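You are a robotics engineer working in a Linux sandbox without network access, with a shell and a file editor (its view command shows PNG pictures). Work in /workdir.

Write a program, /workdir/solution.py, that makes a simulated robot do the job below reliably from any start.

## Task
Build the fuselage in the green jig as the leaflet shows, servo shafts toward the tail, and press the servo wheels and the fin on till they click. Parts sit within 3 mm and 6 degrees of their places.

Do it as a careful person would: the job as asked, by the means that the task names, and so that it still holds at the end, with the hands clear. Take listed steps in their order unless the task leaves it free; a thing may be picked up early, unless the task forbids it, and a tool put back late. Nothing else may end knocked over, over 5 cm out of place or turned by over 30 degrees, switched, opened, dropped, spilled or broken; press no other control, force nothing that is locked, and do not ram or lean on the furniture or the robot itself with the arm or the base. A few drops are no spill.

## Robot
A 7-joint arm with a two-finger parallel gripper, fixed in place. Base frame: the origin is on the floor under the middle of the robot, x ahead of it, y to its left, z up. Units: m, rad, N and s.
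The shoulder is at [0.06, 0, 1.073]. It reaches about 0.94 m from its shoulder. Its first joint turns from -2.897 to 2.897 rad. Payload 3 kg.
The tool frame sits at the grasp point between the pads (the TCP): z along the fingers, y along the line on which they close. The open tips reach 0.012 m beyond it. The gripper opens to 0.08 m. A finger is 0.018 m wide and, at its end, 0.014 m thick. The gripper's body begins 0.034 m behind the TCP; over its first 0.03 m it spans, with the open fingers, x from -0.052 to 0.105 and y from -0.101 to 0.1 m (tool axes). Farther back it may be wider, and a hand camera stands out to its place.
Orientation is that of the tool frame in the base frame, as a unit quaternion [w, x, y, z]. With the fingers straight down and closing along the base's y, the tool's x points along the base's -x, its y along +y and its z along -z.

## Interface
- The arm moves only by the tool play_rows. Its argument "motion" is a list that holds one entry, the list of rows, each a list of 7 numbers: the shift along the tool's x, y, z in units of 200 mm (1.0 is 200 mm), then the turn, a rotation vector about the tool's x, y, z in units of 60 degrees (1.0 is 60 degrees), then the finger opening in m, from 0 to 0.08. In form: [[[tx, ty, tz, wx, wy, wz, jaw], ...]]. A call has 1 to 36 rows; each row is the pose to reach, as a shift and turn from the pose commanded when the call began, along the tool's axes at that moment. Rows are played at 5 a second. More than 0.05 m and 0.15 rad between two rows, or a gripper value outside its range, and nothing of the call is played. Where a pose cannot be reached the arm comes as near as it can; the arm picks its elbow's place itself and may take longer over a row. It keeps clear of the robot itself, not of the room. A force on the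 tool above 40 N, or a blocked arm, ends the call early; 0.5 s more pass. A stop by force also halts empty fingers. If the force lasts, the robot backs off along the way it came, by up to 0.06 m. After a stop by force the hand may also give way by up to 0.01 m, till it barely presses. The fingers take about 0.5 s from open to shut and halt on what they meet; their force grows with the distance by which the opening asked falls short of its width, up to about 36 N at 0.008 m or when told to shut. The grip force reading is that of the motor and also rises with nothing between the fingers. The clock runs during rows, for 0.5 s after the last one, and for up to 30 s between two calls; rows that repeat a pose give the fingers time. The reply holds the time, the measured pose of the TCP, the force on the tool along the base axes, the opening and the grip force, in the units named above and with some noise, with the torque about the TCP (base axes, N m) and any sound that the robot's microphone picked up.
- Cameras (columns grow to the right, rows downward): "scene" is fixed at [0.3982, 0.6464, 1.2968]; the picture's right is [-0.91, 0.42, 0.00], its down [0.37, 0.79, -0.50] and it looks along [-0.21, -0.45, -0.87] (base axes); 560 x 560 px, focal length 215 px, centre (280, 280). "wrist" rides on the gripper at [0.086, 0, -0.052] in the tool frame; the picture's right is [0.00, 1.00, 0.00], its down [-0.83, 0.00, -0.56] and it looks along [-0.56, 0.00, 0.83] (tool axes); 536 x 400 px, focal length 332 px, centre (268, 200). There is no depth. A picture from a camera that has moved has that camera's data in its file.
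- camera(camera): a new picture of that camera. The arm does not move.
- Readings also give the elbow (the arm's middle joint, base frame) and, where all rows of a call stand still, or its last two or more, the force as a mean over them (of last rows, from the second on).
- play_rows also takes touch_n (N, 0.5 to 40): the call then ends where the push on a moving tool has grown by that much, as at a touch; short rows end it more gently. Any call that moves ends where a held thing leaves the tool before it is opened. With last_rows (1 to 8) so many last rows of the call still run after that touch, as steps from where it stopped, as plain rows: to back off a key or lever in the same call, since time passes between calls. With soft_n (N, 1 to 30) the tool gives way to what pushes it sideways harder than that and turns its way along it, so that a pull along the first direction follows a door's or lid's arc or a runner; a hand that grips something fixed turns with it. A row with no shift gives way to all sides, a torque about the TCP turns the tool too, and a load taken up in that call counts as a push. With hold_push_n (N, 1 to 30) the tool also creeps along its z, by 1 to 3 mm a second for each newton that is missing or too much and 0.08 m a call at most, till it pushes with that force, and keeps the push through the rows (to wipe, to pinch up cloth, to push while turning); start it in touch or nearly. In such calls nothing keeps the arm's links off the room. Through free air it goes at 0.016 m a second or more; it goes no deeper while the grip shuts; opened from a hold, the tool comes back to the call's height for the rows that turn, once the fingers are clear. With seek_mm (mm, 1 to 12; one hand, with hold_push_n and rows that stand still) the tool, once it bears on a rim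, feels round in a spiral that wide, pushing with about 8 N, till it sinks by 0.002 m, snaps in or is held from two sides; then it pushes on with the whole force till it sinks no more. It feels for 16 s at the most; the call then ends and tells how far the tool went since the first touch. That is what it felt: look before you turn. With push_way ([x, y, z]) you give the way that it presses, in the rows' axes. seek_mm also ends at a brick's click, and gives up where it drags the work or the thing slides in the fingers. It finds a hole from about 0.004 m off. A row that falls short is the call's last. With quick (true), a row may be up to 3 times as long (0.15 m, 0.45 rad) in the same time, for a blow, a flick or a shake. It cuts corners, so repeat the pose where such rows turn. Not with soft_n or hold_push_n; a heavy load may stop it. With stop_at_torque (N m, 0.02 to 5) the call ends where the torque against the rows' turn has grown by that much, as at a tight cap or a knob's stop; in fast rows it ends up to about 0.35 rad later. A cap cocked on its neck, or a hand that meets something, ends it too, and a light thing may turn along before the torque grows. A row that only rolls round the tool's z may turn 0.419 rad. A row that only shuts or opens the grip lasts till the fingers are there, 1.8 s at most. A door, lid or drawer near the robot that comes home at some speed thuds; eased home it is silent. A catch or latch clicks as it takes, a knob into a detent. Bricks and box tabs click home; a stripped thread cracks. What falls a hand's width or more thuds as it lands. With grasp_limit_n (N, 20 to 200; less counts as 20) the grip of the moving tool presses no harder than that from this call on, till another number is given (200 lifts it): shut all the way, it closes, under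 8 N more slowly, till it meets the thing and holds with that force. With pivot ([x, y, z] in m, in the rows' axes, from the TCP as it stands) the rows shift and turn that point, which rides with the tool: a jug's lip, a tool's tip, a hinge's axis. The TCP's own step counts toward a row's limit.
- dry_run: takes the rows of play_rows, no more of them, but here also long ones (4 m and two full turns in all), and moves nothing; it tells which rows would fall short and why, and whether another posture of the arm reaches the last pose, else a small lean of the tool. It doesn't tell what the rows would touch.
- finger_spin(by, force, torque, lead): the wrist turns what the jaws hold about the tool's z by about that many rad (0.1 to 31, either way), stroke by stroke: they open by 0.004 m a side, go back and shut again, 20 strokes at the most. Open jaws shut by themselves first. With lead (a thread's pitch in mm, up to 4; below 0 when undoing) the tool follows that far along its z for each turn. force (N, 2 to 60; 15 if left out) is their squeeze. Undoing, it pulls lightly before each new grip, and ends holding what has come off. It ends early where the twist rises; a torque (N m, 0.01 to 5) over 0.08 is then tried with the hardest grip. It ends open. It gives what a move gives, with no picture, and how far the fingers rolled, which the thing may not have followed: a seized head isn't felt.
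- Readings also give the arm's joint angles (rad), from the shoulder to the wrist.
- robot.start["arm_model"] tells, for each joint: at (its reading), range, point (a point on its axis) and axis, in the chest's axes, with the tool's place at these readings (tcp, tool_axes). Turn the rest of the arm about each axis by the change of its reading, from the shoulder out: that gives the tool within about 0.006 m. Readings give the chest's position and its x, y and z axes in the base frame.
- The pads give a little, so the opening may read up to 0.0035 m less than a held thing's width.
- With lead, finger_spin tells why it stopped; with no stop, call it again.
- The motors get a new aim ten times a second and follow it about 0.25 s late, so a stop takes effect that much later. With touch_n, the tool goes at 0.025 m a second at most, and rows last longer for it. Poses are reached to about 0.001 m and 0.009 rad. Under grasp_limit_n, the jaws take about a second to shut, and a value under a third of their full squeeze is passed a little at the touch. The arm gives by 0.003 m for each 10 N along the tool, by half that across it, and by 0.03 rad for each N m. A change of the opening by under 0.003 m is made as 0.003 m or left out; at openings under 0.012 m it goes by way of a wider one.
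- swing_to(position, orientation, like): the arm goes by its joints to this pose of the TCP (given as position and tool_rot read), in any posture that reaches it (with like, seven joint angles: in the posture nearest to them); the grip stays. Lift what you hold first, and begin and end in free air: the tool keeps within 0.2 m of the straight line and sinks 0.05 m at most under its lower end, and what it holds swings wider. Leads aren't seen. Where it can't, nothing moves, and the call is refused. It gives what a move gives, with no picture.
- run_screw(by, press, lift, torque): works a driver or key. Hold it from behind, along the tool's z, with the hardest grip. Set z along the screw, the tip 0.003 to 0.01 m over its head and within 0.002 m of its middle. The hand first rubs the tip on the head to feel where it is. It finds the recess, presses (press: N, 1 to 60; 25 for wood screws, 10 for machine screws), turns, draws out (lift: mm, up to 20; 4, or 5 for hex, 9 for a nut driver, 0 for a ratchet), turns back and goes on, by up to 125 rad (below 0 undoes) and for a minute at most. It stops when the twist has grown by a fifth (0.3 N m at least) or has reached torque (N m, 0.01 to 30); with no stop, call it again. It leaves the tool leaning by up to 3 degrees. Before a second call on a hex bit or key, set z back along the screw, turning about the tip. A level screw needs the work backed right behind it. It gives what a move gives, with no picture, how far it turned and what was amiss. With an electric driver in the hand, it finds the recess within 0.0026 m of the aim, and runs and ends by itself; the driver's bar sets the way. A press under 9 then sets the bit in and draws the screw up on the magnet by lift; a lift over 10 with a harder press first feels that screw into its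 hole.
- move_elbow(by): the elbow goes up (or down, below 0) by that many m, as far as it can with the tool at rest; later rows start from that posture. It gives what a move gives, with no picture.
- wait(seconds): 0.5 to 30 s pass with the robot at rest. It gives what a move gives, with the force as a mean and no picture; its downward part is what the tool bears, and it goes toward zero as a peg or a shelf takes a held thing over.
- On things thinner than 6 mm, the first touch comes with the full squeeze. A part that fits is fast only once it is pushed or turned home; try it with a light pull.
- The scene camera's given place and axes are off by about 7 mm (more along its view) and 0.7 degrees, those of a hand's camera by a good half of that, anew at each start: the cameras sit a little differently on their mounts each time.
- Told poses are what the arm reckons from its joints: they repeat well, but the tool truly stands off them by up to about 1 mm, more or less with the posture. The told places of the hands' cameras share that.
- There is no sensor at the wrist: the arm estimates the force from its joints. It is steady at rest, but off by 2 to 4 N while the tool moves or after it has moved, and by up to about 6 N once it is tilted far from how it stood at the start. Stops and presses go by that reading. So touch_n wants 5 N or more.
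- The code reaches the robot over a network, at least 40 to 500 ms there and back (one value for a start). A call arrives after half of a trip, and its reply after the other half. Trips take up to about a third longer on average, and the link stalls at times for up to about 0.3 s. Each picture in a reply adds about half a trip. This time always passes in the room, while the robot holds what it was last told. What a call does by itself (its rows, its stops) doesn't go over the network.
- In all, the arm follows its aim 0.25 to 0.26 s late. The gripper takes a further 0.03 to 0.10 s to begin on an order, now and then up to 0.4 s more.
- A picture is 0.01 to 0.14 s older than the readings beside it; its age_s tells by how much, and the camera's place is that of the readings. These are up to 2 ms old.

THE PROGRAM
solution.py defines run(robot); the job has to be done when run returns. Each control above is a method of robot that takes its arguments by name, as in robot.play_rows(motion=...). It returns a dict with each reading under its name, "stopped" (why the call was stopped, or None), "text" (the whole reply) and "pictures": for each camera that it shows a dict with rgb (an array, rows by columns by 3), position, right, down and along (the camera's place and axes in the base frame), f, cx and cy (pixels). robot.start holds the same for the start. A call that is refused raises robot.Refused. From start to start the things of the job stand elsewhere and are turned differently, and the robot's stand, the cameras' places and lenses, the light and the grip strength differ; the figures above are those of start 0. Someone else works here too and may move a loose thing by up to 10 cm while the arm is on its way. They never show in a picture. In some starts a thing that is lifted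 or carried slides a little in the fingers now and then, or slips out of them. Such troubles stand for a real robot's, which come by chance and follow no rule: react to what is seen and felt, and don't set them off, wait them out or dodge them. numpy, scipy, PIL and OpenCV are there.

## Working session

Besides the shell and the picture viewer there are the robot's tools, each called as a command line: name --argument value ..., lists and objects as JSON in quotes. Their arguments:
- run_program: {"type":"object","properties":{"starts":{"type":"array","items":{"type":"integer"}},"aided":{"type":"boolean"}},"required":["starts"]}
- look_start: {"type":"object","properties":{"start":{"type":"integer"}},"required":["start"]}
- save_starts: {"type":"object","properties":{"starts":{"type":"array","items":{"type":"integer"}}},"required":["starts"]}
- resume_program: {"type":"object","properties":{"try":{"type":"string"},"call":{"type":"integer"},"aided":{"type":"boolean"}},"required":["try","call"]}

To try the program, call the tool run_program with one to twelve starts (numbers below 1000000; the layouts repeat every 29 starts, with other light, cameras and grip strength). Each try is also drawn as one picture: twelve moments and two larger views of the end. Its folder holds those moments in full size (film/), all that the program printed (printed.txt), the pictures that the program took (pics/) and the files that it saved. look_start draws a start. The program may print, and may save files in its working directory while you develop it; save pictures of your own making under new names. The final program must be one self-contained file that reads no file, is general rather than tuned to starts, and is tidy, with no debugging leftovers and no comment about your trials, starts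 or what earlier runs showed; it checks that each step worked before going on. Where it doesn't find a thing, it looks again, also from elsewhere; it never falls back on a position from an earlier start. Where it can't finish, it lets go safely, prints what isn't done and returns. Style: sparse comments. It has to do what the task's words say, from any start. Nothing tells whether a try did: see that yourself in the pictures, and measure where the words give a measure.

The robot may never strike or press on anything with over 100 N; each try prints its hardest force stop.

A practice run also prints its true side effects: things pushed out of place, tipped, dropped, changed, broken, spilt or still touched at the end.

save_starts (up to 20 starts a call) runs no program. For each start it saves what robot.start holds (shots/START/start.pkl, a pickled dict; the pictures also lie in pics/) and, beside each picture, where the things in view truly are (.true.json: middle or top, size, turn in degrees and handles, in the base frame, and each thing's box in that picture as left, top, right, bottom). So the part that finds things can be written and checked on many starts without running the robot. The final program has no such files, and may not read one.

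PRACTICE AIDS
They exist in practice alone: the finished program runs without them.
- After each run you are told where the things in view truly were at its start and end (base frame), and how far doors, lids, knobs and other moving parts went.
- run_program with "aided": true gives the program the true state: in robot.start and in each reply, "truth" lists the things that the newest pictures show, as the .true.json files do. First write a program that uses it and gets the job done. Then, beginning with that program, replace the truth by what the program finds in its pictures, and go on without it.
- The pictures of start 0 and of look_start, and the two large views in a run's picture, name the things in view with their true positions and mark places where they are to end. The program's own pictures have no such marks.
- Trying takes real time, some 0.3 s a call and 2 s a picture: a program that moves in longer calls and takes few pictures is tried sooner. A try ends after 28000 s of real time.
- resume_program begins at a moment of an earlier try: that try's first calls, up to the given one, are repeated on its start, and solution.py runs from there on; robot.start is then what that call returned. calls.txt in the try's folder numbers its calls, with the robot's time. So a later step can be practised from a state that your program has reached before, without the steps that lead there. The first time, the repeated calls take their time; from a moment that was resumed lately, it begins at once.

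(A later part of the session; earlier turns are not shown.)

```bash
cd /workdir && cat src/c_edges.py src/c_search.py
```

```text
# ---------------------------------------------------------------- pictures

class View:
    """A picture, the pose of its camera, and the bodies of the hand that show in it."""

    def __init__(self, picture, camera, hand=()):
        self.rgb = np.asarray(picture['rgb'])
        self.f = picture['f']
        self.centre = np.array([picture['cx'], picture['cy']]) - 0.5
        self.size = np.array(self.rgb.shape[1::-1])
        self.camera = camera
        self.hand = list(hand)
        self.smooth = cv2.GaussianBlur(self.rgb.astype(np.float32), (0, 0), 0.6)

    def project(self, points):
        c = (points - self.camera[:3, 3]) @ self.camera[:3, :3]
        return c[..., :2] / np.maximum(c[..., 2:], 1e-3) * self.f + self.centre

    def rays(self, pixels):
        flat = (np.asarray(pixels, float) - self.centre) / self.f
        return np.concatenate([flat, np.ones_like(flat[..., :1])], -1) @ self.camera[:3, :3].T

    def at_height(self, pixels, z):
        rays, eye = self.rays(pixels), self.camera[:3, 3]
        return eye + rays * (z - eye[2]) / np.minimum(rays[..., 2:], -1e-3)

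    def inside(self, pixels, border=3):
        return ((pixels > border) & (pixels < self.size - 1 - border)).all(-1)

    def visible(self, points, bodies, slack=0.4):
        """Which points are in the picture and not behind one of the (shape, pose) bodies."""
        pixels = self.project(points)
        shown = self.inside(pixels)
        for shape, T in [(s, self.camera @ T) for s, T in self.hand] + list(bodies):
            back = inv(T)
            eye, local = apply(back, self.camera[:3, 3]), apply(back, points)
            for prism in shape.prisms:
                outline = self.project(apply(T, prism.corners))
                near = shown & ((pixels >= outline.min(0)) & (pixels <= outline.max(0))).all(1)
                if near.any():
                    shown[near] = ~prism.hides(local[near], eye, slack)
        return shown


def sample(image, pixels):
    flat = pixels.reshape(len(pixels), -1, 2).astype(np.float32)
    values = cv2.remap(image, flat, None, cv2.INTER_LINEAR, borderMode=cv2.BORDER_REPLICATE)
    return values.reshape(pixels.shape[:-1] + image.shape[2:])


def contours(shape, eye, creases=True):
    """The edge samples that face an eye: indices, points, and whether they are on the rim."""
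    sight = unit(eye - shape.points)
    d1, d2 = (shape.n1 * sight).sum(1), (shape.n2 * sight).sum(1)
    rim = (d1 > 0) != (d2 > 0)
    crease = (d1 > 0.08) & (d2 > 0.08) & (shape.bend < 0.87) & creases
    index = np.flatnonzero(rim | crease)
    rim, radius = rim[index], shape.radius[index, None]
    both = (shape.n1 + shape.n2)[index] / (1 + shape.bend[index, None])
    out = unit(np.cross(shape.tangent[index], sight[index]))
    out *= np.where((out * both).sum(1) < 0, -1, 1)[:, None]
    points = shape.points[index] + radius * (np.where(rim[:, None], out, unit(both)) - both)
    return index, points, out, rim


class Trace:
    """Where a body's edges should be in a view, and the steps in colour found near them."""

    def __init__(self, view, shape, T, others=(), most=700):
        self.view = view
        index, points, out, rim = contours(shape, apply(inv(T), view.camera[:3, 3]))
        placed = apply(T, points)
        pixels = view.project(placed)
        along = view.project(placed + shape.tangent[index] @ T[:3, :3].T * 0.1) - pixels
        keep = view.inside(pixels) & (np.linalg.norm(along, axis=1) * 10 * shape.length[index] > 1.5)
        self.stride = 1 + int(keep.sum() // (2 * most))
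        keep &= np.arange(len(keep)) % self.stride == 0
        keep[keep] = view.visible(placed[keep], [(shape, T), *others])
        self.index, self.points, self.rim = index[keep], points[keep], rim[keep]
        self.pixels, self.along = pixels[keep], unit(along[keep])
        self.normal = self.along @ np.array([[0, -1], [1, 0]])
        outward = view.project(placed[keep] + out[keep] @ T[:3, :3].T * 0.1) - self.pixels
        self.normal *= np.where((self.normal * outward).sum(1) < 0, -1, 1)[:, None]
        self.paint = shape.paint[self.index]
        self.weight = np.minimum(shape.share[self.index], 1) * np.where(self.rim, 1, 0.5)

    def __len__(self):
        return len(self.index)

    def search(self, reach, peaks=4):
        """Finds the clearest steps in colour across each edge sample."""
        offsets = np.arange(-reach - 1.5, reach + 1.6, 0.5)
        line = self.pixels[:, None] + offsets[:, None] * self.normal[:, None]
        left, mid, right = (sample(self.view.smooth, line + s * self.along[:, None]) for s in (-1.3, 0, 1.3))
        colour = (left + mid + right) / 3
        slope = np.linalg.norm(colour[:, 2:] - colour[:, :-2], axis=2)
        sideways = np.linalg.norm(left - right, axis=2)[:, 2:-2] / 2.6
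        a, b, c = slope[:, :-2], slope[:, 1:-1], slope[:, 2:]
        contrast = b / (colour[:, 2:-2].mean(2) + 25)
        strength = contrast ** 2 / (contrast ** 2 + 0.09 ** 2) * b ** 2 / (b ** 2 + 6 * sideways ** 2 + 4)
        strength *= (b > a) & (b >= c) & self.view.inside(line[:, 2:-2], 1)
        place = offsets[2:-2] + 0.25 * (a - c) / np.minimum(a + c - 2 * b, -1e-6)
        best = np.argsort(-strength * (1 + contrast) / (1 + (offsets[2:-2] / reach) ** 2), axis=1)[:, :peaks]
        self.found = np.clip(np.take_along_axis(place, best, 1), -reach - 1, reach + 1)
        self.strength = np.take_along_axis(strength, best, 1)

    def match(self, T, spread):
        """Per sample: the distance to the likeliest step, and how much it counts."""
        moved = ((self.view.project(apply(T, self.points)) - self.pixels) * self.normal).sum(1)
        gaps = self.found - moved[:, None]
        likely = self.strength * np.exp(-0.5 * (gaps / spread) ** 2)
        total = likely.sum(1)
        self.fit = likely.max(1)
        return (likely * gaps).sum(1) / (total + 1e-9), self.weight * total / (total + 0.25)

    def jacobian(self, T):
        """Pixels across each edge for a step of the body along its own axes."""
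        to_camera = inv(self.view.camera) @ T
        c = apply(to_camera, self.points)
        depth = c[:, 2:]
        gain = np.c_[self.normal, -(self.normal * c[:, :2] / depth).sum(1)] * self.view.f / depth
        gain = gain @ to_camera[:3, :3]
        return np.c_[gain, np.cross(self.points, gain)]


class Fit:
    """A body's pose, refined till its edges lie on those in the views."""

    def __init__(self, shape, guess, views, others=(), prior=None, reaches=(8, 4, 2.5), start=None):
        prior = stiffness(10, 10) if prior is None else prior
        self.pose = T = guess if start is None else start
        self.score, self.samples, self.information = 0.0, 0.0, np.zeros((6, 6))
        for reach in reaches:
            self.traces = [t for t in (Trace(v, shape, T, others) for v in views) if len(t) > 3]
            if not self.traces:
                return
            for trace in self.traces:
                trace.search(reach)
            for spread in np.geomspace(reach / 2, max(reach / 5, 0.6), 6):
                H, g = np.zeros((6, 6)), np.zeros(6)
                for trace in self.traces:
                    gap, weight = trace.match(T, spread)
                    J = trace.jacobian(T)
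                    weighted = J.T * weight / (0.5 + spread) ** 2
                    H += weighted @ J
                    g += weighted @ gap
                T = nudged(T, np.linalg.solve(H + prior, 1.3 * g + prior @ difference(T, guess)))
        for trace in self.traces:
            trace.match(T, 0.9)
        self.pose, self.information = T, H
        self.samples = sum(t.weight.sum() for t in self.traces)
        self.score = sum(t.weight @ t.fit for t in self.traces) / self.samples


# ---------------------------------------------------------------- looking for parts

# log of red over green, of blue over green, and of brightness, all against the table's
PAINTS = {'table': (0, 0, 0), 'paper': (0.02, -0.05, 0), 'green': (-0.24, -0.16, -0.55), 'floor': (0.14, -0.27, 0),
          'rack': (0.29, -0.4, -0.9), 'wood': (0.18, -0.3, -0.5), 'ply': (0.37, -0.53, -0.7),
          'dowel': (0.3, -0.5, -0.4), 'black': (0, 0.01, -1.35), 'grey': (-0.02, 0.02, -0.7),
          'white': (0.04, -0.03, -0.2), 'red': (1.2, -0.13, -0.85), 'navy': (-0.2, 0.3, -1.4),
          'blue': (-0.19, 0.53, -1.1), 'yellow': (0.23, -1.3, -0.8), 'burnt': (0.38, -0.33, -1.3)}
LABELS = {paint: k for k, paint in enumerate([*PAINTS, 'beyond', 'hand'])}
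RANDOM = np.random.default_rng(0)


class Clues:
    """A view at half size, compared with the bodies that are known to be in it."""

    def __init__(self, view, bodies):
        self.view = view
        small = cv2.resize(view.smooth, None, fx=0.5, fy=0.5, interpolation=cv2.INTER_AREA)
        self.labels = np.full(small.shape[:2], LABELS['beyond'], np.uint8)
        self.outlines = np.zeros_like(self.labels)
        self.add([(TABLE, np.eye(4)), (FIXTURES, np.eye(4)), *bodies])
        logs = np.log(small + 6)
        light = logs.mean(2)
        known = self.labels < len(PAINTS)
        expected = np.array([*PAINTS.values(), (0, 0, 0), (0, 0, 0)], np.float32)[self.labels]
        tones = np.dstack([logs[..., 0] - logs[..., 1], logs[..., 2] - logs[..., 1], light])
        plain = np.isin(self.labels, [LABELS[p] for p in ('table', 'green', 'floor')]) & (small.max(2) < 250)
        self.tones = tones - np.median((tones - expected)[plain if plain.sum() > 300 else ...].reshape(-1, 3), 0)
        self.noise = 0.9 / np.exp(light)
        shade = np.where(known, self.tones[..., 2] - expected[..., 2], -0.2)
        window = int(view.f * 22 / max(view.camera[2, 3], 100)) * 2 + 1
        self.tones[..., 2] -= (cv2.medianBlur(np.clip(shade * 50 + 170, 0, 255).astype(np.uint8), window) - 170.0) / 50
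        dx, dy = (cv2.Sobel(np.log(view.smooth + 20), -1, *way) / 8 for way in ((1, 0), (0, 1)))
        slant = np.dstack([(dy * dy - dx * dx).sum(2), -2 * (dx * dy).sum(2)])
        slant /= (np.linalg.norm(slant, axis=2) + 0.07 ** 2)[..., None]
        self.slant = cv2.resize(slant, None, fx=0.5, fy=0.5, interpolation=cv2.INTER_AREA)

    def add(self, bodies):
        view = self.view
        prisms = [(apply(T, p.corners)[:, 2].max(), p, T) for shape, T in bodies for p in shape.prisms]
        fingers = [(1e3, p, view.camera @ T) for shape, T in view.hand for p in shape.prisms]
        for _, prism, T in sorted(prisms, key=lambda entry: entry[0]) + fingers:
            faces = self.faces(prism, T)
            cv2.fillPoly(self.outlines, faces[:len(prism.rings)], 0, shift=2)
            for face in faces[len(prism.rings):]:
                cv2.fillPoly(self.labels, [face], LABELS[prism.side_paint], shift=2)
            cv2.fillPoly(self.labels, faces[:len(prism.rings)], LABELS[prism.paint], shift=2)
            cv2.polylines(self.outlines, faces, True, 1, 2, shift=2)
        self.maps = {}

    def faces(self, prism, T):
        """The rings of the near end, then the near sides, in quarters of the small picture's pixels."""
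        to_camera = inv(self.view.camera) @ T
        eye = inv(to_camera)[:3, 3] @ prism.axes
        near = prism.hi if eye[2] > prism.lo else prism.lo
        ends = [[prism.lift(corner, w) for corner in (prism.a, prism.b)] for w in (prism.lo, prism.hi)]
        sides = np.stack([*ends[0], *ends[1][::-1]], 1)[((eye[:2] - prism.a) * prism.normal).sum(1) > 0]
        polygons = [apply(to_camera, face) for face in [*(prism.lift(ring, near) for ring in prism.rings), *sides]]
        return [((c[:, :2] / c[:, 2:] * self.view.f + self.view.centre - 0.5) * 2).astype(np.int32)
                for c in map(in_front, polygons)]

    def density(self, paint):
        tone = np.array(PAINTS[paint], np.float32)
        depth = np.linalg.norm(tone[:2])
        u, v = tone[:2] / depth if depth else (1, 0)
        a, b, light = (self.tones - tone).transpose(2, 0, 1)
        gloss = 0.3 if paint in ('red', 'navy', 'blue', 'yellow') else 0.13
        base = 0.012 if paint == 'table' else 0.02
        spreads = (base + gloss * depth + self.noise, base + gloss * depth / 4 + self.noise,
                   0.16 if paint == 'table' else 0.25 if paint in ('rack', 'green', 'floor', 'paper') else 0.4)
        misfit = sum((x / s) ** 2 for x, s in zip((a * u + b * v, b * u - a * v, light), spreads))
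        return (1 + misfit / 6) ** -4.5 / (15 * spreads[0] * spreads[1] * spreads[2])

    def evidence(self, paint):
        """From -1 to 1: how much better the paint explains each pixel than what is known to be there."""
        if 'known' not in self.maps:
            known = np.zeros(self.labels.shape, np.float32)
            for name, label in LABELS.items():
                there = cv2.dilate((self.labels == label).astype(np.uint8), np.ones((3, 3), np.uint8))
                if name in PAINTS and there.any():
                    known = np.maximum(known, self.density(name) * there)
            self.maps['known'] = known
        if paint not in self.maps:
            own, known = self.density(paint), self.maps['known']
            trust = np.ones(len(LABELS), np.float32)
            trust[[LABELS['paper'], LABELS['beyond'], LABELS['hand']]] = 0.5, 0.3, 0
            self.maps[paint] = (own - known - 0.1) / (own + known + 0.2) * trust[self.labels]
        return self.maps[paint]

    def layers(self, paints, blur):
        """The paints' evidence and the unexplained edges, blurred by some mm, with an empty border."""
        fresh = np.where(self.labels == LABELS['hand'], 0, 1 - 0.6 * self.outlines)[..., None].astype(np.float32)
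        stack = np.dstack([*(self.evidence(p) for p in paints), self.slant * fresh])
        sigma = max(0.5, blur * self.view.f / 2 / max(self.view.camera[2, 3], 100))
        stack = cv2.GaussianBlur(stack, (0, 0), sigma)
        stack[..., -2:] *= 0.7 + 1.2 * sigma
        return np.pad(stack, ((1, 1), (1, 1), (0, 0)))


def in_front(polygon, near=20):
    """A polygon in a camera's axes, cut off where it comes too near."""
    ahead = polygon[:, 2] > near
    if ahead.all():
        return polygon
    kept = []
    for a, b in zip(polygon, np.roll(polygon, -1, 0)):
        kept += [a] if a[2] > near else []
        kept += [a + (b - a) * (near - a[2]) / (b[2] - a[2])] if (a[2] > near) != (b[2] > near) else []
    return np.array(kept or [(-1e3, 0, near)])


class Scorer:
    """Rates many poses of a shape at once by a few of its surface and edge points."""

    def __init__(self, shape, clues, blur, count):
        paints = sorted(set(shape.skin_paint))
        skin = RANDOM.choice(len(shape.skin), count)
        share = shape.share * np.where(shape.bend < 0.87, 1, 0.15)
        edge = RANDOM.choice(len(shape.points), count, p=share / share.sum())
        self.points = np.c_[np.vstack([shape.skin[skin], shape.points[edge]]), np.ones(2 * count)].T.astype(np.float32)
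        normals = np.vstack([shape.skin_normal[skin], shape.n1[edge], shape.n2[edge]])
        feet = np.vstack([shape.skin[skin], shape.points[edge], shape.points[edge]])
        self.planes = np.c_[normals, -(normals * feet).sum(1)].T.astype(np.float32)
        self.tangent = shape.tangent[edge].T.astype(np.float32)
        self.sharp = (shape.bend[edge] < 0.87) * np.float32(0.4)
        self.paint = np.searchsorted(paints, shape.skin_paint[skin])
        self.layers = [(c.view, c.layers(paints, blur)) for c in clues]
        self.middle, self.count = shape.middle, count

    def __call__(self, poses):
        total, views, n = np.zeros(len(poses)), np.zeros(len(poses)), self.count
        middles = place_all(poses, self.middle[None])[:, 0]
        for view, layers in self.layers:
            shown = np.flatnonzero(view.inside(view.project(middles), -40))
            to_camera = (inv(view.camera) @ poses[shown])[:, :3].astype(np.float32)
            x, y, z = (to_camera @ self.points).transpose(1, 0, 2)
            z = np.maximum(z, 20)
            x, y = x / z, y / z
            rows, columns, depth = layers.shape
            cell = (np.clip(y * (view.f / 2) + (view.centre[1] + 2.5) / 2, 0, rows - 1).astype(np.int32) * columns
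                    + np.clip(x * (view.f / 2) + (view.centre[0] + 2.5) / 2, 0, columns - 1).astype(np.int32)) * depth
            eye = -np.einsum('nij,ni->nj', to_camera[..., :3], to_camera[..., 3])
            facing = (eye @ self.planes[:3] + self.planes[3]) / np.linalg.norm(eye - self.middle, axis=1)[:, None]
            flat = layers.ravel()
            colour = flat[cell[:, :n] + self.paint]
            tx, ty, tz = (to_camera[..., :3] @ self.tangent).transpose(1, 0, 2)
            tx, ty = tx - x[:, n:] * tz, ty - y[:, n:] * tz
            slant = ((tx * tx - ty * ty) * flat[cell[:, n:] + depth - 2]
                     + 2 * tx * ty * flat[cell[:, n:] + depth - 1]) / (np.hypot(tx, ty) + 1e-6)
            one, other = facing[:, n:2 * n] > 0, facing[:, 2 * n:] > 0
            total[shown] += (4 * (colour * np.maximum(facing[:, :n], 0)).mean(1)
                             + 2.5 * (slant * ((one != other) + (one & other) * self.sharp)).mean(1))
            views[shown] += (colour != 0).mean(1)
        return total / (views + 0.7)


def proposals(shape, clues, count):
    """Random resting poses that put the shape over pixels of its own paint."""
    names, areas = np.unique(shape.skin_paint, return_counts=True)
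    paint = names[areas.argmax()]
    odds = [(np.maximum(cv2.blur(c.evidence(paint), (2, 2)) - 0.3, 0) + 0.01 * (1 - c.outlines) * (c.labels == 0)
             * np.linalg.norm(c.slant, axis=2) ** 2 + 1e-6).ravel() * (c.labels.ravel() < len(PAINTS)) for c in clues]
    source = RANDOM.choice(len(clues), count, p=unit(np.sqrt([float(o.sum()) + 1e-9 for o in odds])) ** 2)
    faces = np.array([(0, 0, 0)] * 9 + [(1, 0, 0), (-1, 0, 0)] * 2 + [(0, 1, 0), (0, -1, 0), (2, 0, 0)]) * math.pi / 2
    lean = RANDOM.normal(size=(count, 3)) * (0.4, 0.4, 0) * RANDOM.choice([0, 0, 0.3, 1], (count, 1))
    axes = (Rotation.from_rotvec(RANDOM.uniform(0, 2 * math.pi, (count, 1)) * EZ) * Rotation.from_rotvec(lean)
            * Rotation.from_rotvec(RANDOM.choice(faces, count))).as_matrix()
    poses = np.tile(np.eye(4), (count, 1, 1))
    poses[:, :3, :3] = axes
    rest = np.where(RANDOM.random(count) < 0.85, RANDOM.choice([0, 0, 4, 4, 8, 16], count), RANDOM.uniform(0, 80, count))
    poses[:, 2, 3] = rest - (axes[:, 2] @ shape.corners.T).min(1)
    spots = np.einsum('nij,nj->ni', axes, RANDOM.choice(shape.skin[shape.skin_paint == paint], count))
    for k, (clue, chance) in enumerate(zip(clues, odds)):
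        mine = source == k
        cells = np.searchsorted(np.cumsum(chance, dtype=float), RANDOM.random(mine.sum()) * chance.sum(dtype=float))
        pixels = np.c_[cells % clue.labels.shape[1], cells // clue.labels.shape[1]] * 2 + 0.5
        heights = (poses[mine, 2, 3] + spots[mine, 2])[:, None]
        poses[mine, :2, 3] = (clue.view.at_height(pixels, heights) - spots[mine])[:, :2]
    middles = place_all(poses, shape.middle[None])[:, 0, :2]
    return poses[((middles > TABLE.low[:2]) & (middles < TABLE.high[:2])).all(1)]


def climb(shape, poses, clues, level=False):
    """Improves the best of many poses by ever smaller random steps, and returns the few that lead."""
    half = (shape.high - shape.low) / 2
    arms = np.sqrt((half ** 2).sum() - half ** 2) + 4
    pace = min(6.0, 2.5 + half.max() / 20)
    scorer = Scorer(shape, clues, 0.6 * pace, 48)
    scores = scorer(poses)
    for k, (kept, tries, size) in enumerate([(120, 10, 1), (60, 14, 1), (36, 20, 0.8), (24, 24, 0.6), (16, 30, 0.45),
                                             (12, 36, 0.3), (8, 40, 0.2), (8, 40, 0.15)]):
        if k == 3:
            scorer = Scorer(shape, clues, 1.0, 150)
        poses = poses[np.argsort(-scores)[:kept]]
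        steps = RANDOM.normal(size=(len(poses), tries, 6)) * (RANDOM.random((len(poses), tries, 6)) < 0.5) * pace * size
        steps[:, 0] = 0
        steps = steps.reshape(-1, 6)
        children = np.repeat(poses, tries, 0)
        middles = place_all(children, shape.middle[None])[:, 0] + steps[:, :3] * (1, 1, 0.6 * (not level))
        if level:
            children[:, :3, :3] = Rotation.from_rotvec(steps[:, 5:] / arms[2] * EZ).as_matrix() @ children[:, :3, :3]
        else:
            children[:, :3, :3] = children[:, :3, :3] @ Rotation.from_rotvec(steps[:, 3:] / arms).as_matrix()
        children[:, :3, 3] = middles - children[:, :3, :3] @ shape.middle
        scores = scorer(children).reshape(-1, tries)
        poses, scores = children[np.arange(len(poses)) * tries + scores.argmax(1)], scores.max(1)
    order = np.argsort(-scores)
    return poses[order], scores[order]


CUBE_TURNS = [pose(axes=R) for R in Rotation.create_group('O').as_matrix()]


def agreement(shape, T, clues, others):
    """From -1 to 1: how well the colours in the views go with the shape at this pose."""
    picks = np.arange(0, len(shape.skin), 1 + len(shape.skin) // 500)
    points, normals, paints = apply(T, shape.skin[picks]), shape.skin_normal[picks] @ T[:3, :3].T, shape.skin_paint[picks]
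    total, area = 0.0, 1.0
    for clue in clues:
        facing = (unit(clue.view.camera[:3, 3] - points) * normals).sum(1)
        shown = facing > 0.25
        shown[shown] = clue.view.visible(points[shown], [(shape, T), *others])
        for paint in set(paints[shown]):
            mine = shown & (paints == paint)
            total += facing[mine] @ sample(clue.evidence(paint), clue.view.project(points[mine]) / 2 - 0.25)
            area += facing[mine].sum()
    return total / area


def best_views(clues, shape, T, count=4):
    """The views that show most of a body, and from nearest."""
    points = apply(T, shape.skin[::1 + len(shape.skin) // 40])

    def worth(clue):
        return clue.view.visible(points, []).mean() ** 2 / np.linalg.norm(clue.view.camera[:3, 3] - points.mean(0))

    return sorted([c for c in clues if worth(c) > 0], key=worth)[-count:]


class Sighting:
    """A pose of a shape, fitted to the views and rated by its edges and colours."""

    def __init__(self, shape, guess, clues, others, prior=None, reaches=(5, 3, 2.5)):
        fit = Fit(shape, guess, [c.view for c in clues], others, prior, reaches)
        self.pose, self.prior, self.edges = fit.pose, prior, fit.score
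        self.colours = agreement(shape, fit.pose, clues, others)
        self.quality = self.rank = self.edges + 0.4 * self.colours
        self.found = self.quality > 0.42


def tool_prior(hold, mm, degrees):
    """How well a body's pose is known, given in the axes of the frame that holds it."""
    carry = adjoint(hold)
    return carry.T @ stiffness(mm, degrees) @ carry


def levelled(shape, T):
    """The pose turned about the shape's middle so that it lies on its nearest face."""
    k = np.abs(T[2, :3]).argmax()
    up = T[:3, k] * np.sign(T[2, k])
    middle = apply(T, shape.middle)
    return pose(middle, rotation(unit(np.cross(up, EZ)) * math.acos(min(up[2], 1)))) @ shift(*-middle) @ T


def rested(shape, T, room):
    """The pose lying flat on what is under it, or None where that is not level ground."""
    T = levelled(shape, T)
    points = apply(T, shape.cloud)
    bottom = points[:, 2].min()
    ground = room.height(points[points[:, 2] < bottom + 0.5], 2)
    level = np.median(ground)
    return shift(z=level - bottom) @ T if abs(level - bottom) < 9 and (np.abs(ground - level) < 0.3).mean() > 0.55 else None


def settle(shape, guesses, clues, others, room):
    """The best sighting near one of the guesses. Lying flat and being upright count in its favour."""
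    sightings = []
    for guess in guesses:
        near = best_views(clues, shape, guess, 5)
        free = Sighting(shape, guess, near, others, stiffness(3, 8))
        lowest = apply(free.pose, shape.corners)[:, 2].min()
        free.rank = free.quality + 0.03 * min(lowest + 1.5, 0)
        sightings.append(free)
        flat = rested(shape, free.pose, room) if (shape.high - shape.low).max() < 90 else None
        if flat is not None:
            prior = tool_prior(pose(axes=flat[:3, :3]), (3, 3, 0.12), (0.25, 0.25, 8))
            sightings.append(Sighting(shape, flat, near, others, prior, (8, 4, 2.5)))
            sightings[-1].rank = sightings[-1].quality + 0.07
    return max(sightings, key=lambda s: s.rank + 0.03 * s.pose[2, 2])


def label_upright(shape, T, views, others):
    """From -1 to 1: how clearly the bold heading of a box's label is toward its top."""
    x, y, z = shape.high
    u, v = np.meshgrid(np.arange(3 - x, x - 3, 0.4), np.linspace(3 - z, z - 3, int(5 * z)))
    band = np.sign(v) * (np.abs(v) > z - 14)
    lead, total = 0.0, 0.004
    for view, sign in itertools.product(views, (-1, 1)):
        points = apply(T, np.dstack([u, np.full(u.shape, sign * y), v]))
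        facing = sign * unit(view.camera[:3, 3] - T[:3, 3]) @ T[:3, 1]
        if facing > 0.2:
            shown = view.visible(points.reshape(-1, 3), others).reshape(u.shape)
            light = np.log(sample(view.smooth[..., 1], view.project(points)) + 10)
            ink = cv2.morphologyEx(light, cv2.MORPH_BLACKHAT, np.ones((1, 13))) * (shown & shown[::-1]) * facing
            lead, total = lead + (ink * band).mean(), total + (ink * band ** 2).mean()
    return lead / total


def search(shape, clues, others, room, hints=()):
    """The best sighting of a shape anywhere in the views."""
    poses, _ = climb(shape, np.array([*proposals(shape, clues, 5000), *hints] or [np.eye(4)]), clues)
    about = [shift(*shape.middle) @ R @ shift(*-shape.middle) for R in CUBE_TURNS]
    near = best_views(clues, shape, poses[0], 5)
    turned = np.array([poses[0] @ R for R in about])
    upright, _ = climb(shape, turned[turned[:, 2, 2] > 0.5], near)
    turned, _ = climb(shape, turned, near)
    leaders = []
    for T in [*hints, *turned[:3], upright[0], *poses[:3]]:
        if all(max(apart(T, other)) > 3 for other in leaders):
            leaders.append(T)
    return settle(shape, leaders, clues, others, room)
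```

```bash
cd /workdir && cat src/d_jig.py src/e_arm.py src/f_parts.py
```

```text
# ---------------------------------------------------------------- finding the jig

TABLE_HEIGHT = 740.0


def spot_jig(views):
    """The jig's rough pose in the base frame and how well its colours match, from 0 to 1."""
    cell, half = 6, 170
    axis = np.arange(-half, half + 1) * cell
    ground = np.dstack([*np.meshgrid(axis, axis), np.full((len(axis),) * 2, TABLE_HEIGHT + 14)])
    tones, seen = np.zeros(ground.shape[:2] + (2,), np.float32), np.zeros(ground.shape[:2], np.float32)
    for view in views:
        pixels = view.project(ground)
        r, g, b = sample(view.smooth, pixels).transpose(2, 0, 1)
        tone = np.dstack([(g - r) / (g + r + 25) / 0.13, (r - b) / (r + b + 25) / 0.18])
        tones += np.clip(tone, 0, 1) * view.inside(pixels)[..., None]
        seen += view.inside(pixels)
    tones /= np.maximum(seen, 1)[..., None]
    x, y = np.meshgrid(axis[half - 80:half + 81] + 235, axis[half - 80:half + 81])

    def within(x0, x1, y0, y1):
        return ((x > x0) & (x < x1) & (y > y0) & (y < y1)).astype(np.float32)

    plate, floor, board = within(-30, 500, -52, 52), within(4, 266, -28, 28), within(535, 665, -185, 150)
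    green = plate - floor - 0.6 * (within(-60, 530, -80, 80) - plate + floor)
    warm = 0.6 * floor - 0.3 * (plate - floor) + 0.2 * (board - within(400, 530, 55, 200))
    best = (-1, None)
    for yaw in np.arange(0, 360, 2.5):
        spin = cv2.getRotationMatrix2D((80, 80), -yaw, 1)
        match = sum(cv2.filter2D(np.ascontiguousarray(tones[..., k]), -1, cv2.warpAffine(mask, spin, mask.shape))
                    for k, mask in enumerate((green, warm)))
        if match.max() > best[0]:
            best = match.max(), pose(ground.reshape(-1, 3)[match.argmax()]) @ turn(EZ, yaw) @ shift(-235, 0, -14)
    return best[1], best[0] / (green.clip(0).sum() + warm.clip(0).sum())


def calibrate(shots, jig_pose, mount, hand):
    """Solves for the jig's pose and the camera's seat on the hand from (tool pose, picture) shots."""
    def views_with(step):
        back, seat = inv(nudged(jig_pose, step[:6])), nudged(mount, step[6:])
        return [back @ tool @ seat for tool, _ in shots]

    def misfits(step):
        parts = [root @ difference(seen, inv(camera)) for (seen, root), camera in zip(found, views_with(step))]
        damped = [part / (1 + part @ part / 12) ** 0.25 for part in parts]
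        return np.concatenate([*damped, step * np.sqrt(np.diag(stiffness(20, 3)))[[*range(6)] * 2]])

    step = np.zeros(12)
    for reaches in ((22, 12, 6), (10, 5, 3), (4, 2.5)):
        found, scores = [], []
        for (_, picture), camera in zip(shots, views_with(step)):
            view = View(picture, camera, hand)
            fit = Fit(FIXTURES, np.eye(4), [view], prior=camera_prior(camera, reaches[0] / 2, reaches[0] / 15),
                      reaches=reaches)
            spread = np.linalg.inv(fit.information + 1e-6 * np.eye(6)) + np.linalg.inv(camera_prior(camera, 0.5, 0.08))
            found.append((inv(camera) @ fit.pose, np.linalg.cholesky(np.linalg.inv(spread)).T))
            scores.append(fit.score)
        step = least_squares(misfits, step, x_scale=[1, 1, 1, 0.003, 0.003, 0.003] * 2).x
    return nudged(jig_pose, step[:6]), nudged(mount, step[6:]), np.median(scores)


def spot_leaflet(views):
    """The leaflet's pose, from the print in its lower cells and from the cells' frames."""
    def in_cells(spots, columns=range(5), rows=(0, 1)):
        return [(80.5 * i - 201.3 + u, 0, 88.2 * j + 11.2 + v) for i in columns for j in rows for u, v in spots]

    frame = [(u, v) for u in range(5, 80, 10) for v in (0, 88.2)] + [(u, v) for u in (0, 80.5) for v in range(5, 88, 10)]
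    beside = np.clip(frame, 3, (77.5, 85.2))
    ink = (in_cells([(5, 78), (70, 80), (40, 40)], rows=[1]) + in_cells([(5, 78), (70, 80), (40, 42)], range(3), [0])
           + in_cells([(18, 50), (40, 43), (65, 33)], [3], [0]) + in_cells([(12, 38), (40, 38), (72, 38)], [4], [0]))
    blank = (in_cells([(30, 79), (10, 60), (70, 60)], rows=[1]) + in_cells([(35, 75), (10, 52), (68, 46)], range(3), [0])
             + in_cells([(8, 74), (70, 72), (25, 15)], [3], [0]) + in_cells([(20, 58), (60, 60), (35, 15)], [4], [0]))

    def matcher(dark, light, size, most, blur):
        points, signs = np.array(dark + light), np.repeat([1, -1], len(dark))
        spots = [cv2.morphologyEx(np.log(view.smooth.min(2) + 10), cv2.MORPH_BLACKHAT, np.ones((size, size))) for view in views]
        spots = [cv2.GaussianBlur(np.minimum(spot, most), (0, 0), blur) for spot in spots]

        def match(trials):
            placed = place_all(leaning(trials), points)
            pixels = (view.project(placed) for view in views)
            return sum(sample(spot, at) * view.inside(at) for view, spot, at in zip(views, spots, pixels)) @ signs
        return match

    def leaning(trials):
        return np.array([shift(x, y) @ turn(EZ, yaw) for x, y, yaw in trials]) @ LEAFLET_LEAN

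    drawings, frames = matcher(ink, blank, 31, 0.4, 4), matcher(in_cells(frame), in_cells(beside), 5, 0.12, 1)
    trials = np.array(list(itertools.product(range(40, 380, 8), range(120, 330, 6), range(-18, 19, 3))), float)
    steps = np.array(list(itertools.product(range(-4, 5), repeat=3)))
    trials = trials[drawings(trials).argmax()] + steps * (2, 2, 0.7)
    trials = trials[frames(trials).argmax()] + steps * (0.5, 0.5, 0.15)
    return leaning(trials)[frames(trials).argmax()]


def camera_prior(camera, mm, degrees):
    """How well the fixtures' pose is known when the camera's is known this well."""
    return tool_prior(inv(camera), mm, degrees)


# ---------------------------------------------------------------- the arm

class Trouble(Exception):
    """A step did not work; the caller looks again and retries."""


class Kinematics:
    """The arm's joints, for choosing poses that it reaches with ease."""

    def __init__(self, start):
        model = start['arm_model']
        chest = pose(np.array(start['chest position']) * 1000, np.array(start['chest axes']).T)
        self.rest = np.array(model['at'])
        self.limits = np.array(model['range']).T
        self.point = apply(chest, np.array(model['point']) * 1000)
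        self.axis = unit(np.array(model['axis']) @ chest[:3, :3].T)
        self.tool = chest @ pose(np.array(model['tcp']) * 1000, np.array(model['tool_axes']).T)

    def forward(self, q):
        """Tool poses and Jacobians (m, rad) for rows of joint angles."""
        R, p = np.tile(np.eye(3), (len(q), 1, 1)), np.zeros((len(q), 3))
        axes, points = [], []
        for axis, point, angle in zip(self.axis, self.point, (q - self.rest).T):
            axes.append(R @ axis)
            points.append(R @ point + p)
            R = R @ Rotation.from_rotvec(angle[:, None] * axis).as_matrix()
            p = points[-1] - R @ point
        T = np.tile(np.eye(4), (len(q), 1, 1))
        T[:, :3, :3], T[:, :3, 3] = R @ self.tool[:3, :3], R @ self.tool[:3, 3] + p
        axes, levers = np.stack(axes, 1), T[:, None, :3, 3] - np.stack(points, 1)
        return T, np.concatenate([np.cross(axes, levers / 1000), axes], 2).transpose(0, 2, 1)

    def solve(self, goals):
        """Elbow-up joint angles for each pose, and how strained they are (inf: out of reach)."""
        goals = np.array(goals)
        wrist = goals[:, :3, 3] - 200 * goals[:, :3, 2] - self.point[0]
        q = np.tile([0, 0.3, 0, 1.9, 0, 0.9, 0], (len(goals), 1))
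        q[:, 0] = np.arctan2(wrist[:, 1], wrist[:, 0])
        middle = self.limits[:, 6].mean()
        roll = q[:, 0] - np.arctan2(-goals[:, 0, 1], goals[:, 1, 1])
        q[:, 6] = (roll - middle + math.pi) % (2 * math.pi) - math.pi + middle
        for step in range(24):
            T, J = self.forward(q)
            twist = Rotation.from_matrix(goals[:, :3, :3] @ T[:, :3, :3].transpose(0, 2, 1)).as_rotvec()
            error = np.c_[(goals[:, :3, 3] - T[:, :3, 3]) / 1000, twist]
            inverse = J.transpose(0, 2, 1) @ np.linalg.inv(J @ J.transpose(0, 2, 1) + 3e-4 * np.eye(6))
            ease = -q * np.array([0, 0, 0.5, 0, 0.15, 0, 0]) * (step < 18)
            change = ease + (inverse @ (error[..., None] - J @ ease[..., None]))[..., 0]
            q += change / np.maximum(1, np.abs(change).max(1, keepdims=True) / 0.5)
            q[:, 3] = np.maximum(q[:, 3], 0.55)
        room = np.minimum(q - self.limits[0], self.limits[1] - q).min(1)
        strain = (4 * np.maximum(0.3 - room, 0) + 2 * np.maximum(1.0 - q[:, 3], 0) + 5 * np.maximum(q[:, 3] - 2.8, 0)
                  + 2 * np.maximum(0.3 - q[:, 5], 0) + np.maximum(np.abs(q[:, 4]) - 0.7, 0))
        reached = (np.abs(error[:, :3]).max(1) < 0.001) & (np.abs(twist).max(1) < 0.004) & (room > 0.05)
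        return q, np.where(reached & (np.abs(q[:, 2]) < 0.7) & (np.abs(q[:, 4]) < 1.5), strain, np.inf)


class Arm:
    """The robot's controls, in mm and with poses in the base frame."""

    def __init__(self, robot):
        self.robot = robot
        self.kinematics = Kinematics(robot.start)
        self.snaps = 0
        self.read(robot.start)
        self.jaw = min(self.width, 80.0)

    def read(self, reply):
        w, x, y, z = reply['tool_rot']
        self.pose = pose(np.array(reply['position']) * 1000, Rotation.from_quat([x, y, z, w]).as_matrix())
        self.joints = np.array(reply['joint angles'])
        self.force = np.array(reply['wrist_force'])
        self.width = reply['width'] * 1000
        self.stopped = reply['stopped']
        self.snaps += any(word in str(reply.get('heard')) for word in ('snap', 'click'))

    def rows(self, poses):
        steps = [difference(self.pose, T) for T in poses]
        return [[*map(float, s[:3] / 200), *map(float, s[3:] / (60 * DEG)), self.jaw / 1000] for s in steps]

    def play(self, poses, **options):
        self.read(self.robot.play_rows(motion=[self.rows(poses)], **options))

    def reaches(self, poses):
        picks = np.unique(np.linspace(0, len(poses) - 1, 30).round().astype(int))
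        try:
            return 'would fall short' not in self.robot.dry_run(motion=[self.rows([poses[i] for i in picks])])['text']
        except self.robot.Refused:
            return False

    def follow(self, path, pace=40, **options):
        """Moves through the poses, with up to pace mm a row. Tells whether nothing stopped it."""
        path = list(path)
        while path:
            rows, here = [], self.pose
            while path and len(rows) < 34 and apart(self.pose, here)[1] < 140:
                step = difference(here, path[0])
                n = math.ceil(max(np.linalg.norm(step[:3]) / pace, np.linalg.norm(step[3:]) / min(0.13, pace / 200), 1e-6))
                here = nudged(here, step / n)
                rows.append(here)
                if n == 1:
                    path.pop(0)
            self.play(rows + rows[-1:] * (not options), **options)
            if self.stopped:
                return False
        return True

    def set_jaw(self, mm, **options):
        self.jaw = float(np.clip(mm, 0, 80))
        self.play([self.pose] * 3, **options)

    def rest(self, seconds=0.5):
        self.read(self.robot.wait(seconds=seconds))

    def swing(self, goal, joints):
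        x, y, z, w = map(float, Rotation.from_matrix(goal[:3, :3]).as_quat())
        self.read(self.robot.swing_to(position=list(map(float, goal[:3, 3] / 1000)), orientation=[w, x, y, z],
                                      like=list(map(float, joints))))

    def picture(self, camera='wrist'):
        return self.robot.camera(camera=camera)['pictures'][camera]


def camera_pose(picture):
    axes = np.array([picture['right'], picture['down'], picture['along']]).T
    return pose(np.array(picture['position']) * 1000, Rotation.from_matrix(axes).as_matrix())


# ---------------------------------------------------------------- the hand

DOWN = pose(axes=np.diag([1.0, -1.0, -1.0]))
TIP = 12.0
CRUISE = 75


def finger(sign):
    pad = rect(0, 14, -9, 10.5)
    shank = [(9, -9), (14, -9), (26, -25), (26, -37), (13, -37), (13, -20)]
    return Shape([Prism('hand', 'x', -9.5, 9.5, np.multiply(pad, (sign, 1))),
                  Prism('hand', 'x', -10.5, 10.5, np.multiply(shank, (sign, 1)))], 8)


FINGERS = {sign: finger(sign) for sign in (-1, 1)}
PALM = Shape([box('hand', -24, 24, -102, 102, -70, -35), box('hand', -33, 33, -103, 103, -105, -70),
              box('hand', -53, -24, -19, 19, -75, -43), box('hand', 72, 100, -17, 17, -85, -44),
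              box('hand', 24, 111, -17, 17, -100, -57), post('hand', 0, 0, 55, -140, -105, 10),
              post('hand', 0, 0, 95, -260, -140, 12)], 9)
FINGER_SKIN = Shape([box('hand', -9, 9, 0, 14, -9, TIP), box('hand', -10, 10, 6, 20, -17, -9),
                     box('hand', -10.5, 10.5, 10, 26, -35, -17)], 3).cloud


def finger_points(jaw):
    one = FINGER_SKIN + (0, jaw / 2, 0)
    return np.vstack([one, one * (1, -1, 1)])


def off_walls(poses, points, margin):
    """Per pose: whether the points keep this far from the walls behind the table."""
    placed = place_all(poses, points)
    return (placed[..., 0].min(1) > TABLE.low[0] + margin) & (placed[..., 1].max(1) < TABLE.high[1] - margin)


class Room:
    """Heights of things on the table, for keeping the hand clear of them."""

    def __init__(self, clouds):
        points = np.vstack(clouds)
        self.corner = np.floor(points[:, :2].min(0)) - 40
        self.cells = (points[:, :2].max(0) + 40 - self.corner).astype(int)
        heights = np.zeros(self.cells, np.float32)
        np.maximum.at(heights, self.index(points), points[:, 2].astype(np.float32))
        self.widened = {0: heights}

    def index(self, points):
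        cell = np.clip((points[..., :2] - self.corner + 0.5).astype(int), 0, self.cells - 1)
        return cell[..., 0], cell[..., 1]

    def height(self, points, margin):
        if margin not in self.widened:
            self.widened[margin] = cv2.dilate(self.widened[0], np.ones((2 * margin + 1,) * 2, np.uint8))
        return self.widened[margin][self.index(points)]

    def gap(self, poses, points, margin, floor=0):
        """Per pose: how far the points stay above all that is within the margin of them."""
        gaps = [np.zeros(0)]
        for k in range(0, len(poses), 500):
            placed = place_all(poses[k:k + 500], points)
            gaps.append((placed[..., 2] - np.maximum(self.height(placed, margin), floor)).min(1))
        return np.concatenate(gaps)

    def clear(self, poses, points):
        """Per pose: whether the points are in free air, where the arm may move fast."""
        return (self.gap(poses, points, 15, CRUISE) > 12) & off_walls(poses, points, 8)

    def hidden(self, points, eyes):
        """Per eye: the share of its points that lie behind something."""
        shares = np.zeros((len(eyes), points.shape[-2]), bool)
        for part_way in np.linspace(0.04, 0.8, 70):
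            sight = points + part_way * (eyes[:, None] - points)
            shares |= sight[..., 2] < self.height(sight, 2)
        return shares.mean(1)


# ---------------------------------------------------------------- the parts and their places

PAD = np.array(list(itertools.product(np.arange(-8.5, 9), [0], np.arange(-8.5, 12))))
HALF_TURN = turn(EZ, 180)
FORMERS = ('firewall', 'window former', 'forked former', 'low former')
BOXY = ('battery', 'receiver', 'boom', 'servo')
SEARCH_ORDER = (*FORMERS, 'dowel', 'tailplane', 'fin', 'hatch', 'battery', 'servo', 'side', 'boom', 'servo plate',
                'receiver', 'servo wheel')
RESTS_ON = {'side': FORMERS, 'boom': ('low former',), 'servo plate': ('side',), 'servo': ('servo plate',),
            'servo wheel': ('servo',), 'dowel': ('side',), 'tailplane': ('boom',), 'fin': ('boom',)}


class Grip:
    """A way to hold a part: the tool's pose in the part's frame, and the width between the pads."""

    def __init__(self, tool, width, cost):
        self.tool, self.width, self.cost = tool, width, cost


def out_of_sight(shape, tool):
    """The share of a held shape that lies behind the fingers, where the hand's camera misses it."""
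    x, _, z = apply(inv(tool), shape.cloud[::20]).T
    return (x + 2.1 * z < -24).mean()


def tool_axes(across, down):
    return pose(axes=np.array([np.cross(across, down), across, down]).T)


def rated(shape, tools, width, cost):
    """Grips for those tool poses whose pads both meet the shape, either way round. Much contact is cheap."""
    tools = np.array(tools)
    touching = [shape.contains(place_all(tools, PAD + side * (width / 2 - 0.7) * EY).reshape(-1, 3)) for side in (-1, 1)]
    areas = (touching[0] & touching[1]).reshape(len(tools), -1).sum(1)
    wider = shape.contains(place_all(tools, finger_points(width + 1)[::2]).reshape(-1, 3)).reshape(len(tools), -1).any(1)
    levers = np.linalg.norm(tools[:, :3, 3] - shape.middle, axis=1)
    return [Grip(tool @ flip, width, cost + 0.6 * math.log(1 + 100 / area) + lever / 80 + out_of_sight(shape, tool @ flip))
            for tool, area, lever in zip(tools, areas * ~wider, levers) if area > 2 for flip in (np.eye(4), HALF_TURN)]


def grips(shape, across, width, spots, backs=(0,), pitches=range(-60, 61, 10), cost=0.0):
    """Grips that shut across an axis, aimed at the spots and drawn back from them."""
    return rated(shape, [shift(*spot) @ tool_axes(across, -EZ) @ turn(EY, pitch) @ shift(z=-back)
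                         for spot in spots for pitch in pitches for back in backs], width, cost)


def low_grips(shape, across, width, spots, downs=(-EZ,), pitches=range(-50, 51, 10), cost=0.0):
    """Grips whose fingertips, at the spots, just clear what the shape lies on."""
    tools = []
    for down, spot, pitch, clearance in itertools.product(downs, spots, pitches, (0.6, 1.6)):
        tool = shift(*spot) @ tool_axes(across, down) @ turn(EY, pitch) @ shift(z=-TIP)
        lowest = apply(tool, [(-9, 0, TIP), (9, 0, TIP)])
        lowest = lowest[lowest @ down > (lowest @ down).max() - 0.01].mean(0)
        tools.append(shift(*spot - lowest + down * ((shape.corners @ down).max() - clearance - down @ spot)) @ tool)
    return rated(shape, tools, width, cost)


class Part:
    """One piece of the kit. It goes home along a straight line of the given length."""

    def __init__(self, name, shape, holds, goal, travel, twins=(), home=None, clicks=False, axis=None, faces=(),
                 stands=True):
        self.name, self.shape, self.grips, self.goal, self.travel = name, shape, holds, goal, travel
        self.twins = [np.eye(4), *twins]
        self.home, self.clicks, self.axis = home, clicks, axis
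        self.faces = [np.eye(4)] * stands + list(faces)
        self.rests_on, self.labelled = RESTS_ON.get(name, ()), name in ('battery', 'receiver')
        self.size = (shape.high - shape.low).max()
        self.pose, self.prior, self.placed, self.clicked = None, None, False, False
        self.doubted = np.zeros(3)

    def cloud(self, T=None):
        return apply(self.pose if T is None else T, self.shape.cloud)

    def marks(self, T):
        return self.cloud(T)[::len(self.shape.cloud) // 16]

    def way(self, grip):
        """The direction in which it goes home. A dowel goes sideways, held by its end and under the camera."""
        if self.axis != 1:
            return -EZ
        way = -np.sign(grip.tool[1, 3]) * EY
        return way if abs(grip.tool[1, 3]) > 42 and way @ grip.tool[:3, 0] > 0 and way @ grip.tool[:3, 2] > -0.1 else None

    def tidy(self, T):
        """Of the poses that look the same as T, the one that is turned most like the goal."""
        if self.axis is not None:
            axis = T[:3, self.axis]
            x = unit(np.cross(axis, EZ) + 0.03 * np.cross(axis, np.cross(EX, axis)) * (self.axis == 2))
            T = pose(T[:3, 3], np.array([x, axis, np.cross(x, axis)] if self.axis == 1 else [x, np.cross(axis, x), axis]).T)
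        return max((T @ twin for twin in self.twins), key=lambda other: np.trace(other) + 3 * other[2, 2])

    def error(self):
        """How far the part is from its goal, in mm and degrees."""
        distance = np.linalg.norm(apply(self.pose, self.shape.middle) - apply(self.goal, self.shape.middle))
        if self.axis is None:
            return distance, apart(self.goal, self.pose)[1]
        return distance, math.acos(min(self.pose[self.axis, self.axis], 1)) / DEG

    def threaded(self):
        """Whether it is a dowel that sticks in a hole."""
        near = np.abs(self.cloud() - self.goal[:3, 3]) < (6, 33, 6)
        return self.axis == 1 and near.all(1).any()

    def seated(self):
        """Whether it sits in its place, though maybe not yet true."""
        x, y, z = np.abs(apply(self.pose, self.shape.middle) - apply(self.goal, self.shape.middle))
        level = z < 1.2 + self.clicks and self.error()[1] < 5
        return self.clicked or level and x < 5 and y < (15 if self.axis == 1 else 5)

    def within(self, mm, degrees):
        return self.pose is not None and (np.array(self.error()) < (mm, degrees)).all()


def kit():
    """The parts in the leaflet's order."""
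    all_round, slight = range(-180, 180, 10), range(-30, 31, 10)
    on_side, on_end = [turn(EX, 90), turn(EX, -90)], [turn(EY, 90), turn(EY, -90)]
    parts = []
    for name, shape, goal in (('battery', Shape(battery()), shift(45, 0, 35)),
                              ('receiver', Shape(receiver(), 1.5), shift(135, 0, 40))):
        length, width, _ = 2 * shape.high
        holds = grips(shape, EX, length, [(0, 0, 0)], range(0, 25, 3), all_round, length / 200)
        holds += grips(shape, EY, width, [(0, 0, 0)], range(0, 37, 3), all_round, width / 200)
        parts.append(Part(name, shape, holds, goal, 9, [HALF_TURN], faces=[*on_side, *on_end, turn(EX, 180)]))
    for name, prisms, x, rack in zip(FORMERS, formers(), SLOTS, (97, 321, -15, 209)):
        shape = Shape(prisms)
        top = shape.high[2]
        holds = grips(shape, EX, 3, [(0, y, top - depth) for y in (-22, 0, 22) for depth in (4, 8, 14, 20)], pitches=slight)
        holds += grips(shape, EY, 58.4, [(0, 0, top - 8)], (0, 4, 8), cost=3)
        holds += low_grips(shape, EY, 58.4, [(0, 0, top - 8)], (EX, -EX), (-50, -45, -40, 0, 40, 45, 50), 3)
        parts.append(Part(name, shape, holds, shift(x, 0, 5), 11, [HALF_TURN], shift(rack, 105, 4) @ turn(EZ, 90),
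                          faces=on_end, stands=False))
    shape = Shape(side())
    holds = grips(shape, EY, 3, [(x, 0, z) for x in (-20, 0, 20) for z in (52, 58)], pitches=slight)
    holds += grips(shape, EY, 3, [(x, 0, 39) for x in (-120, -95, -70, 65, 120)], pitches=range(-40, 41, 10))
    parts += [Part('side', shape, holds, shift(135, y, 16), 25) for y in (31, -31)]
    shape = Shape(boom())
    holds = grips(shape, EY, 10, [(x, 0, 0) for x in range(-130, 100, 15)], (0, 3, 6, 8, 10), range(-40, 41, 10))
    parts.append(Part('boom', shape, holds, shift(330, 0, 43), 18, home=shift(115, -98, 25)))
    shape = Shape(servo_plate(), 1.5)
    holds = grips(shape, EX, 52, [(0, y, 0) for y in (-12, 0, 12)], (4, 7, 9), range(-30, 31, 5))
    holds += low_grips(shape, EX, 52, [(0, y, 0) for y in (-20, -10, 0, 10, 20)], pitches=range(-45, 46, 5))
    holds += grips(shape, EY, 73, [(0, 0, 0)], (4, 7, 9), range(-30, 31, 5), 1)
    holds += low_grips(shape, EY, 73, [(0, 0, 0)], pitches=range(-45, 46, 5), cost=1)
    parts.append(Part('servo plate', shape, holds, shift(225, 0, 60.5), 7, [HALF_TURN, turn(EX, 180), turn(EY, 180)]))
    shape = Shape(servo(), 1.2)
    holds = grips(shape, EX, 22.8, [(0, 0, 5)], (9.7, 11), range(-40, 41, 10))
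    holds += grips(shape, EY, 11.8, [(0, 0, 3), (0, 0, -5)], (0, 5, 10, 13), all_round, 0.7)
    holds += grips(shape, EX, 32, [(0, 0, 1)], (0, 3, 6, 9), all_round, 0.7)
    holds += low_grips(shape, EX, 32, [(0, 0, z) for z in (-2, 1, 4)], (EY, -EY), range(-55, 56, 5), 0.7)
    parts += [Part('servo', shape, holds, shift(225, y, 62), 16, faces=on_side) for y in (17, -17)]
    shape = Shape(wheel(), 1.2)
    holds = grips(shape, EX, 21, [(0, 0, 7.2)], (4, 6, 8, 10), range(-70, 71, 10))
    holds = [Grip(turn(EZ, a) @ g.tool, g.width, g.cost) for g in holds for a in range(0, 180, 30)]
    parts += [Part('servo wheel', shape, holds, shift(230.5, y, 74), 4, [turn(EZ, a) for a in range(30, 360, 30)],
                   clicks=True, axis=2, faces=[turn(EX, 41)]) for y in (17, -17)]
    shape = Shape(dowel())
    holds = grips(shape, EX, 6, [(0, y, 0) for y in (-46, -44, 44, 46)], (1, 3), range(-20, 21, 10))
    holds += low_grips(shape, EX, 6, [(0, y, 0) for y in (-40, -12, 0, 12, 40)], pitches=slight)
    parts += [Part('dowel', shape, holds, shift(135 + x, 0, 72), 83, [HALF_TURN], shift(410, y, 19) @ turn(EZ, 90),
                   axis=1) for x, y in zip(DOWEL_HOLES, (-80, -120))]
    shape = Shape(hatch())
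    holds = grips(shape, EY, 36, [(x, 0, 12) for x in (0, 8, 16, 24)], (6, 8, 10, 13), range(-50, 51, 10))
    holds += grips(shape, EY, 65, [(x, 0, 1.5) for x in (-25, 0, 25)], (6, 9, 11), range(-50, 51, 10), 1)
    parts.append(Part('hatch', shape, holds, shift(39.3, 0, 61), 5))
    shape = Shape(tailplane())
    holds = grips(shape, EX, 58, [(0, y, 0) for y in (-8, 0, 8)], (4, 6, 8, 10), range(-45, 46, 5))
    holds += low_grips(shape, EX, 58, [(0, 0, 0)], pitches=range(-45, 46, 5))
    parts.append(Part('tailplane', shape, holds, shift(465, 0, 53), 13, [turn(EX, 180)], shift(410, -185, 14) @ turn(EZ, 90)))
    shape = Shape(fin())
    holds = grips(shape, EY, 4, [(x, 0, z) for x in (8, 15) for z in (53, 60)], pitches=slight)
    holds += low_grips(shape, EX, 48, [(0, 0, 5.5)], (EY, -EY), range(-55, 56, 5), 2)
    parts.append(Part('fin', shape, holds, shift(465, 0, 55), 9, home=shift(600, 115, 4), clicks=True, faces=on_side))
    return parts
```

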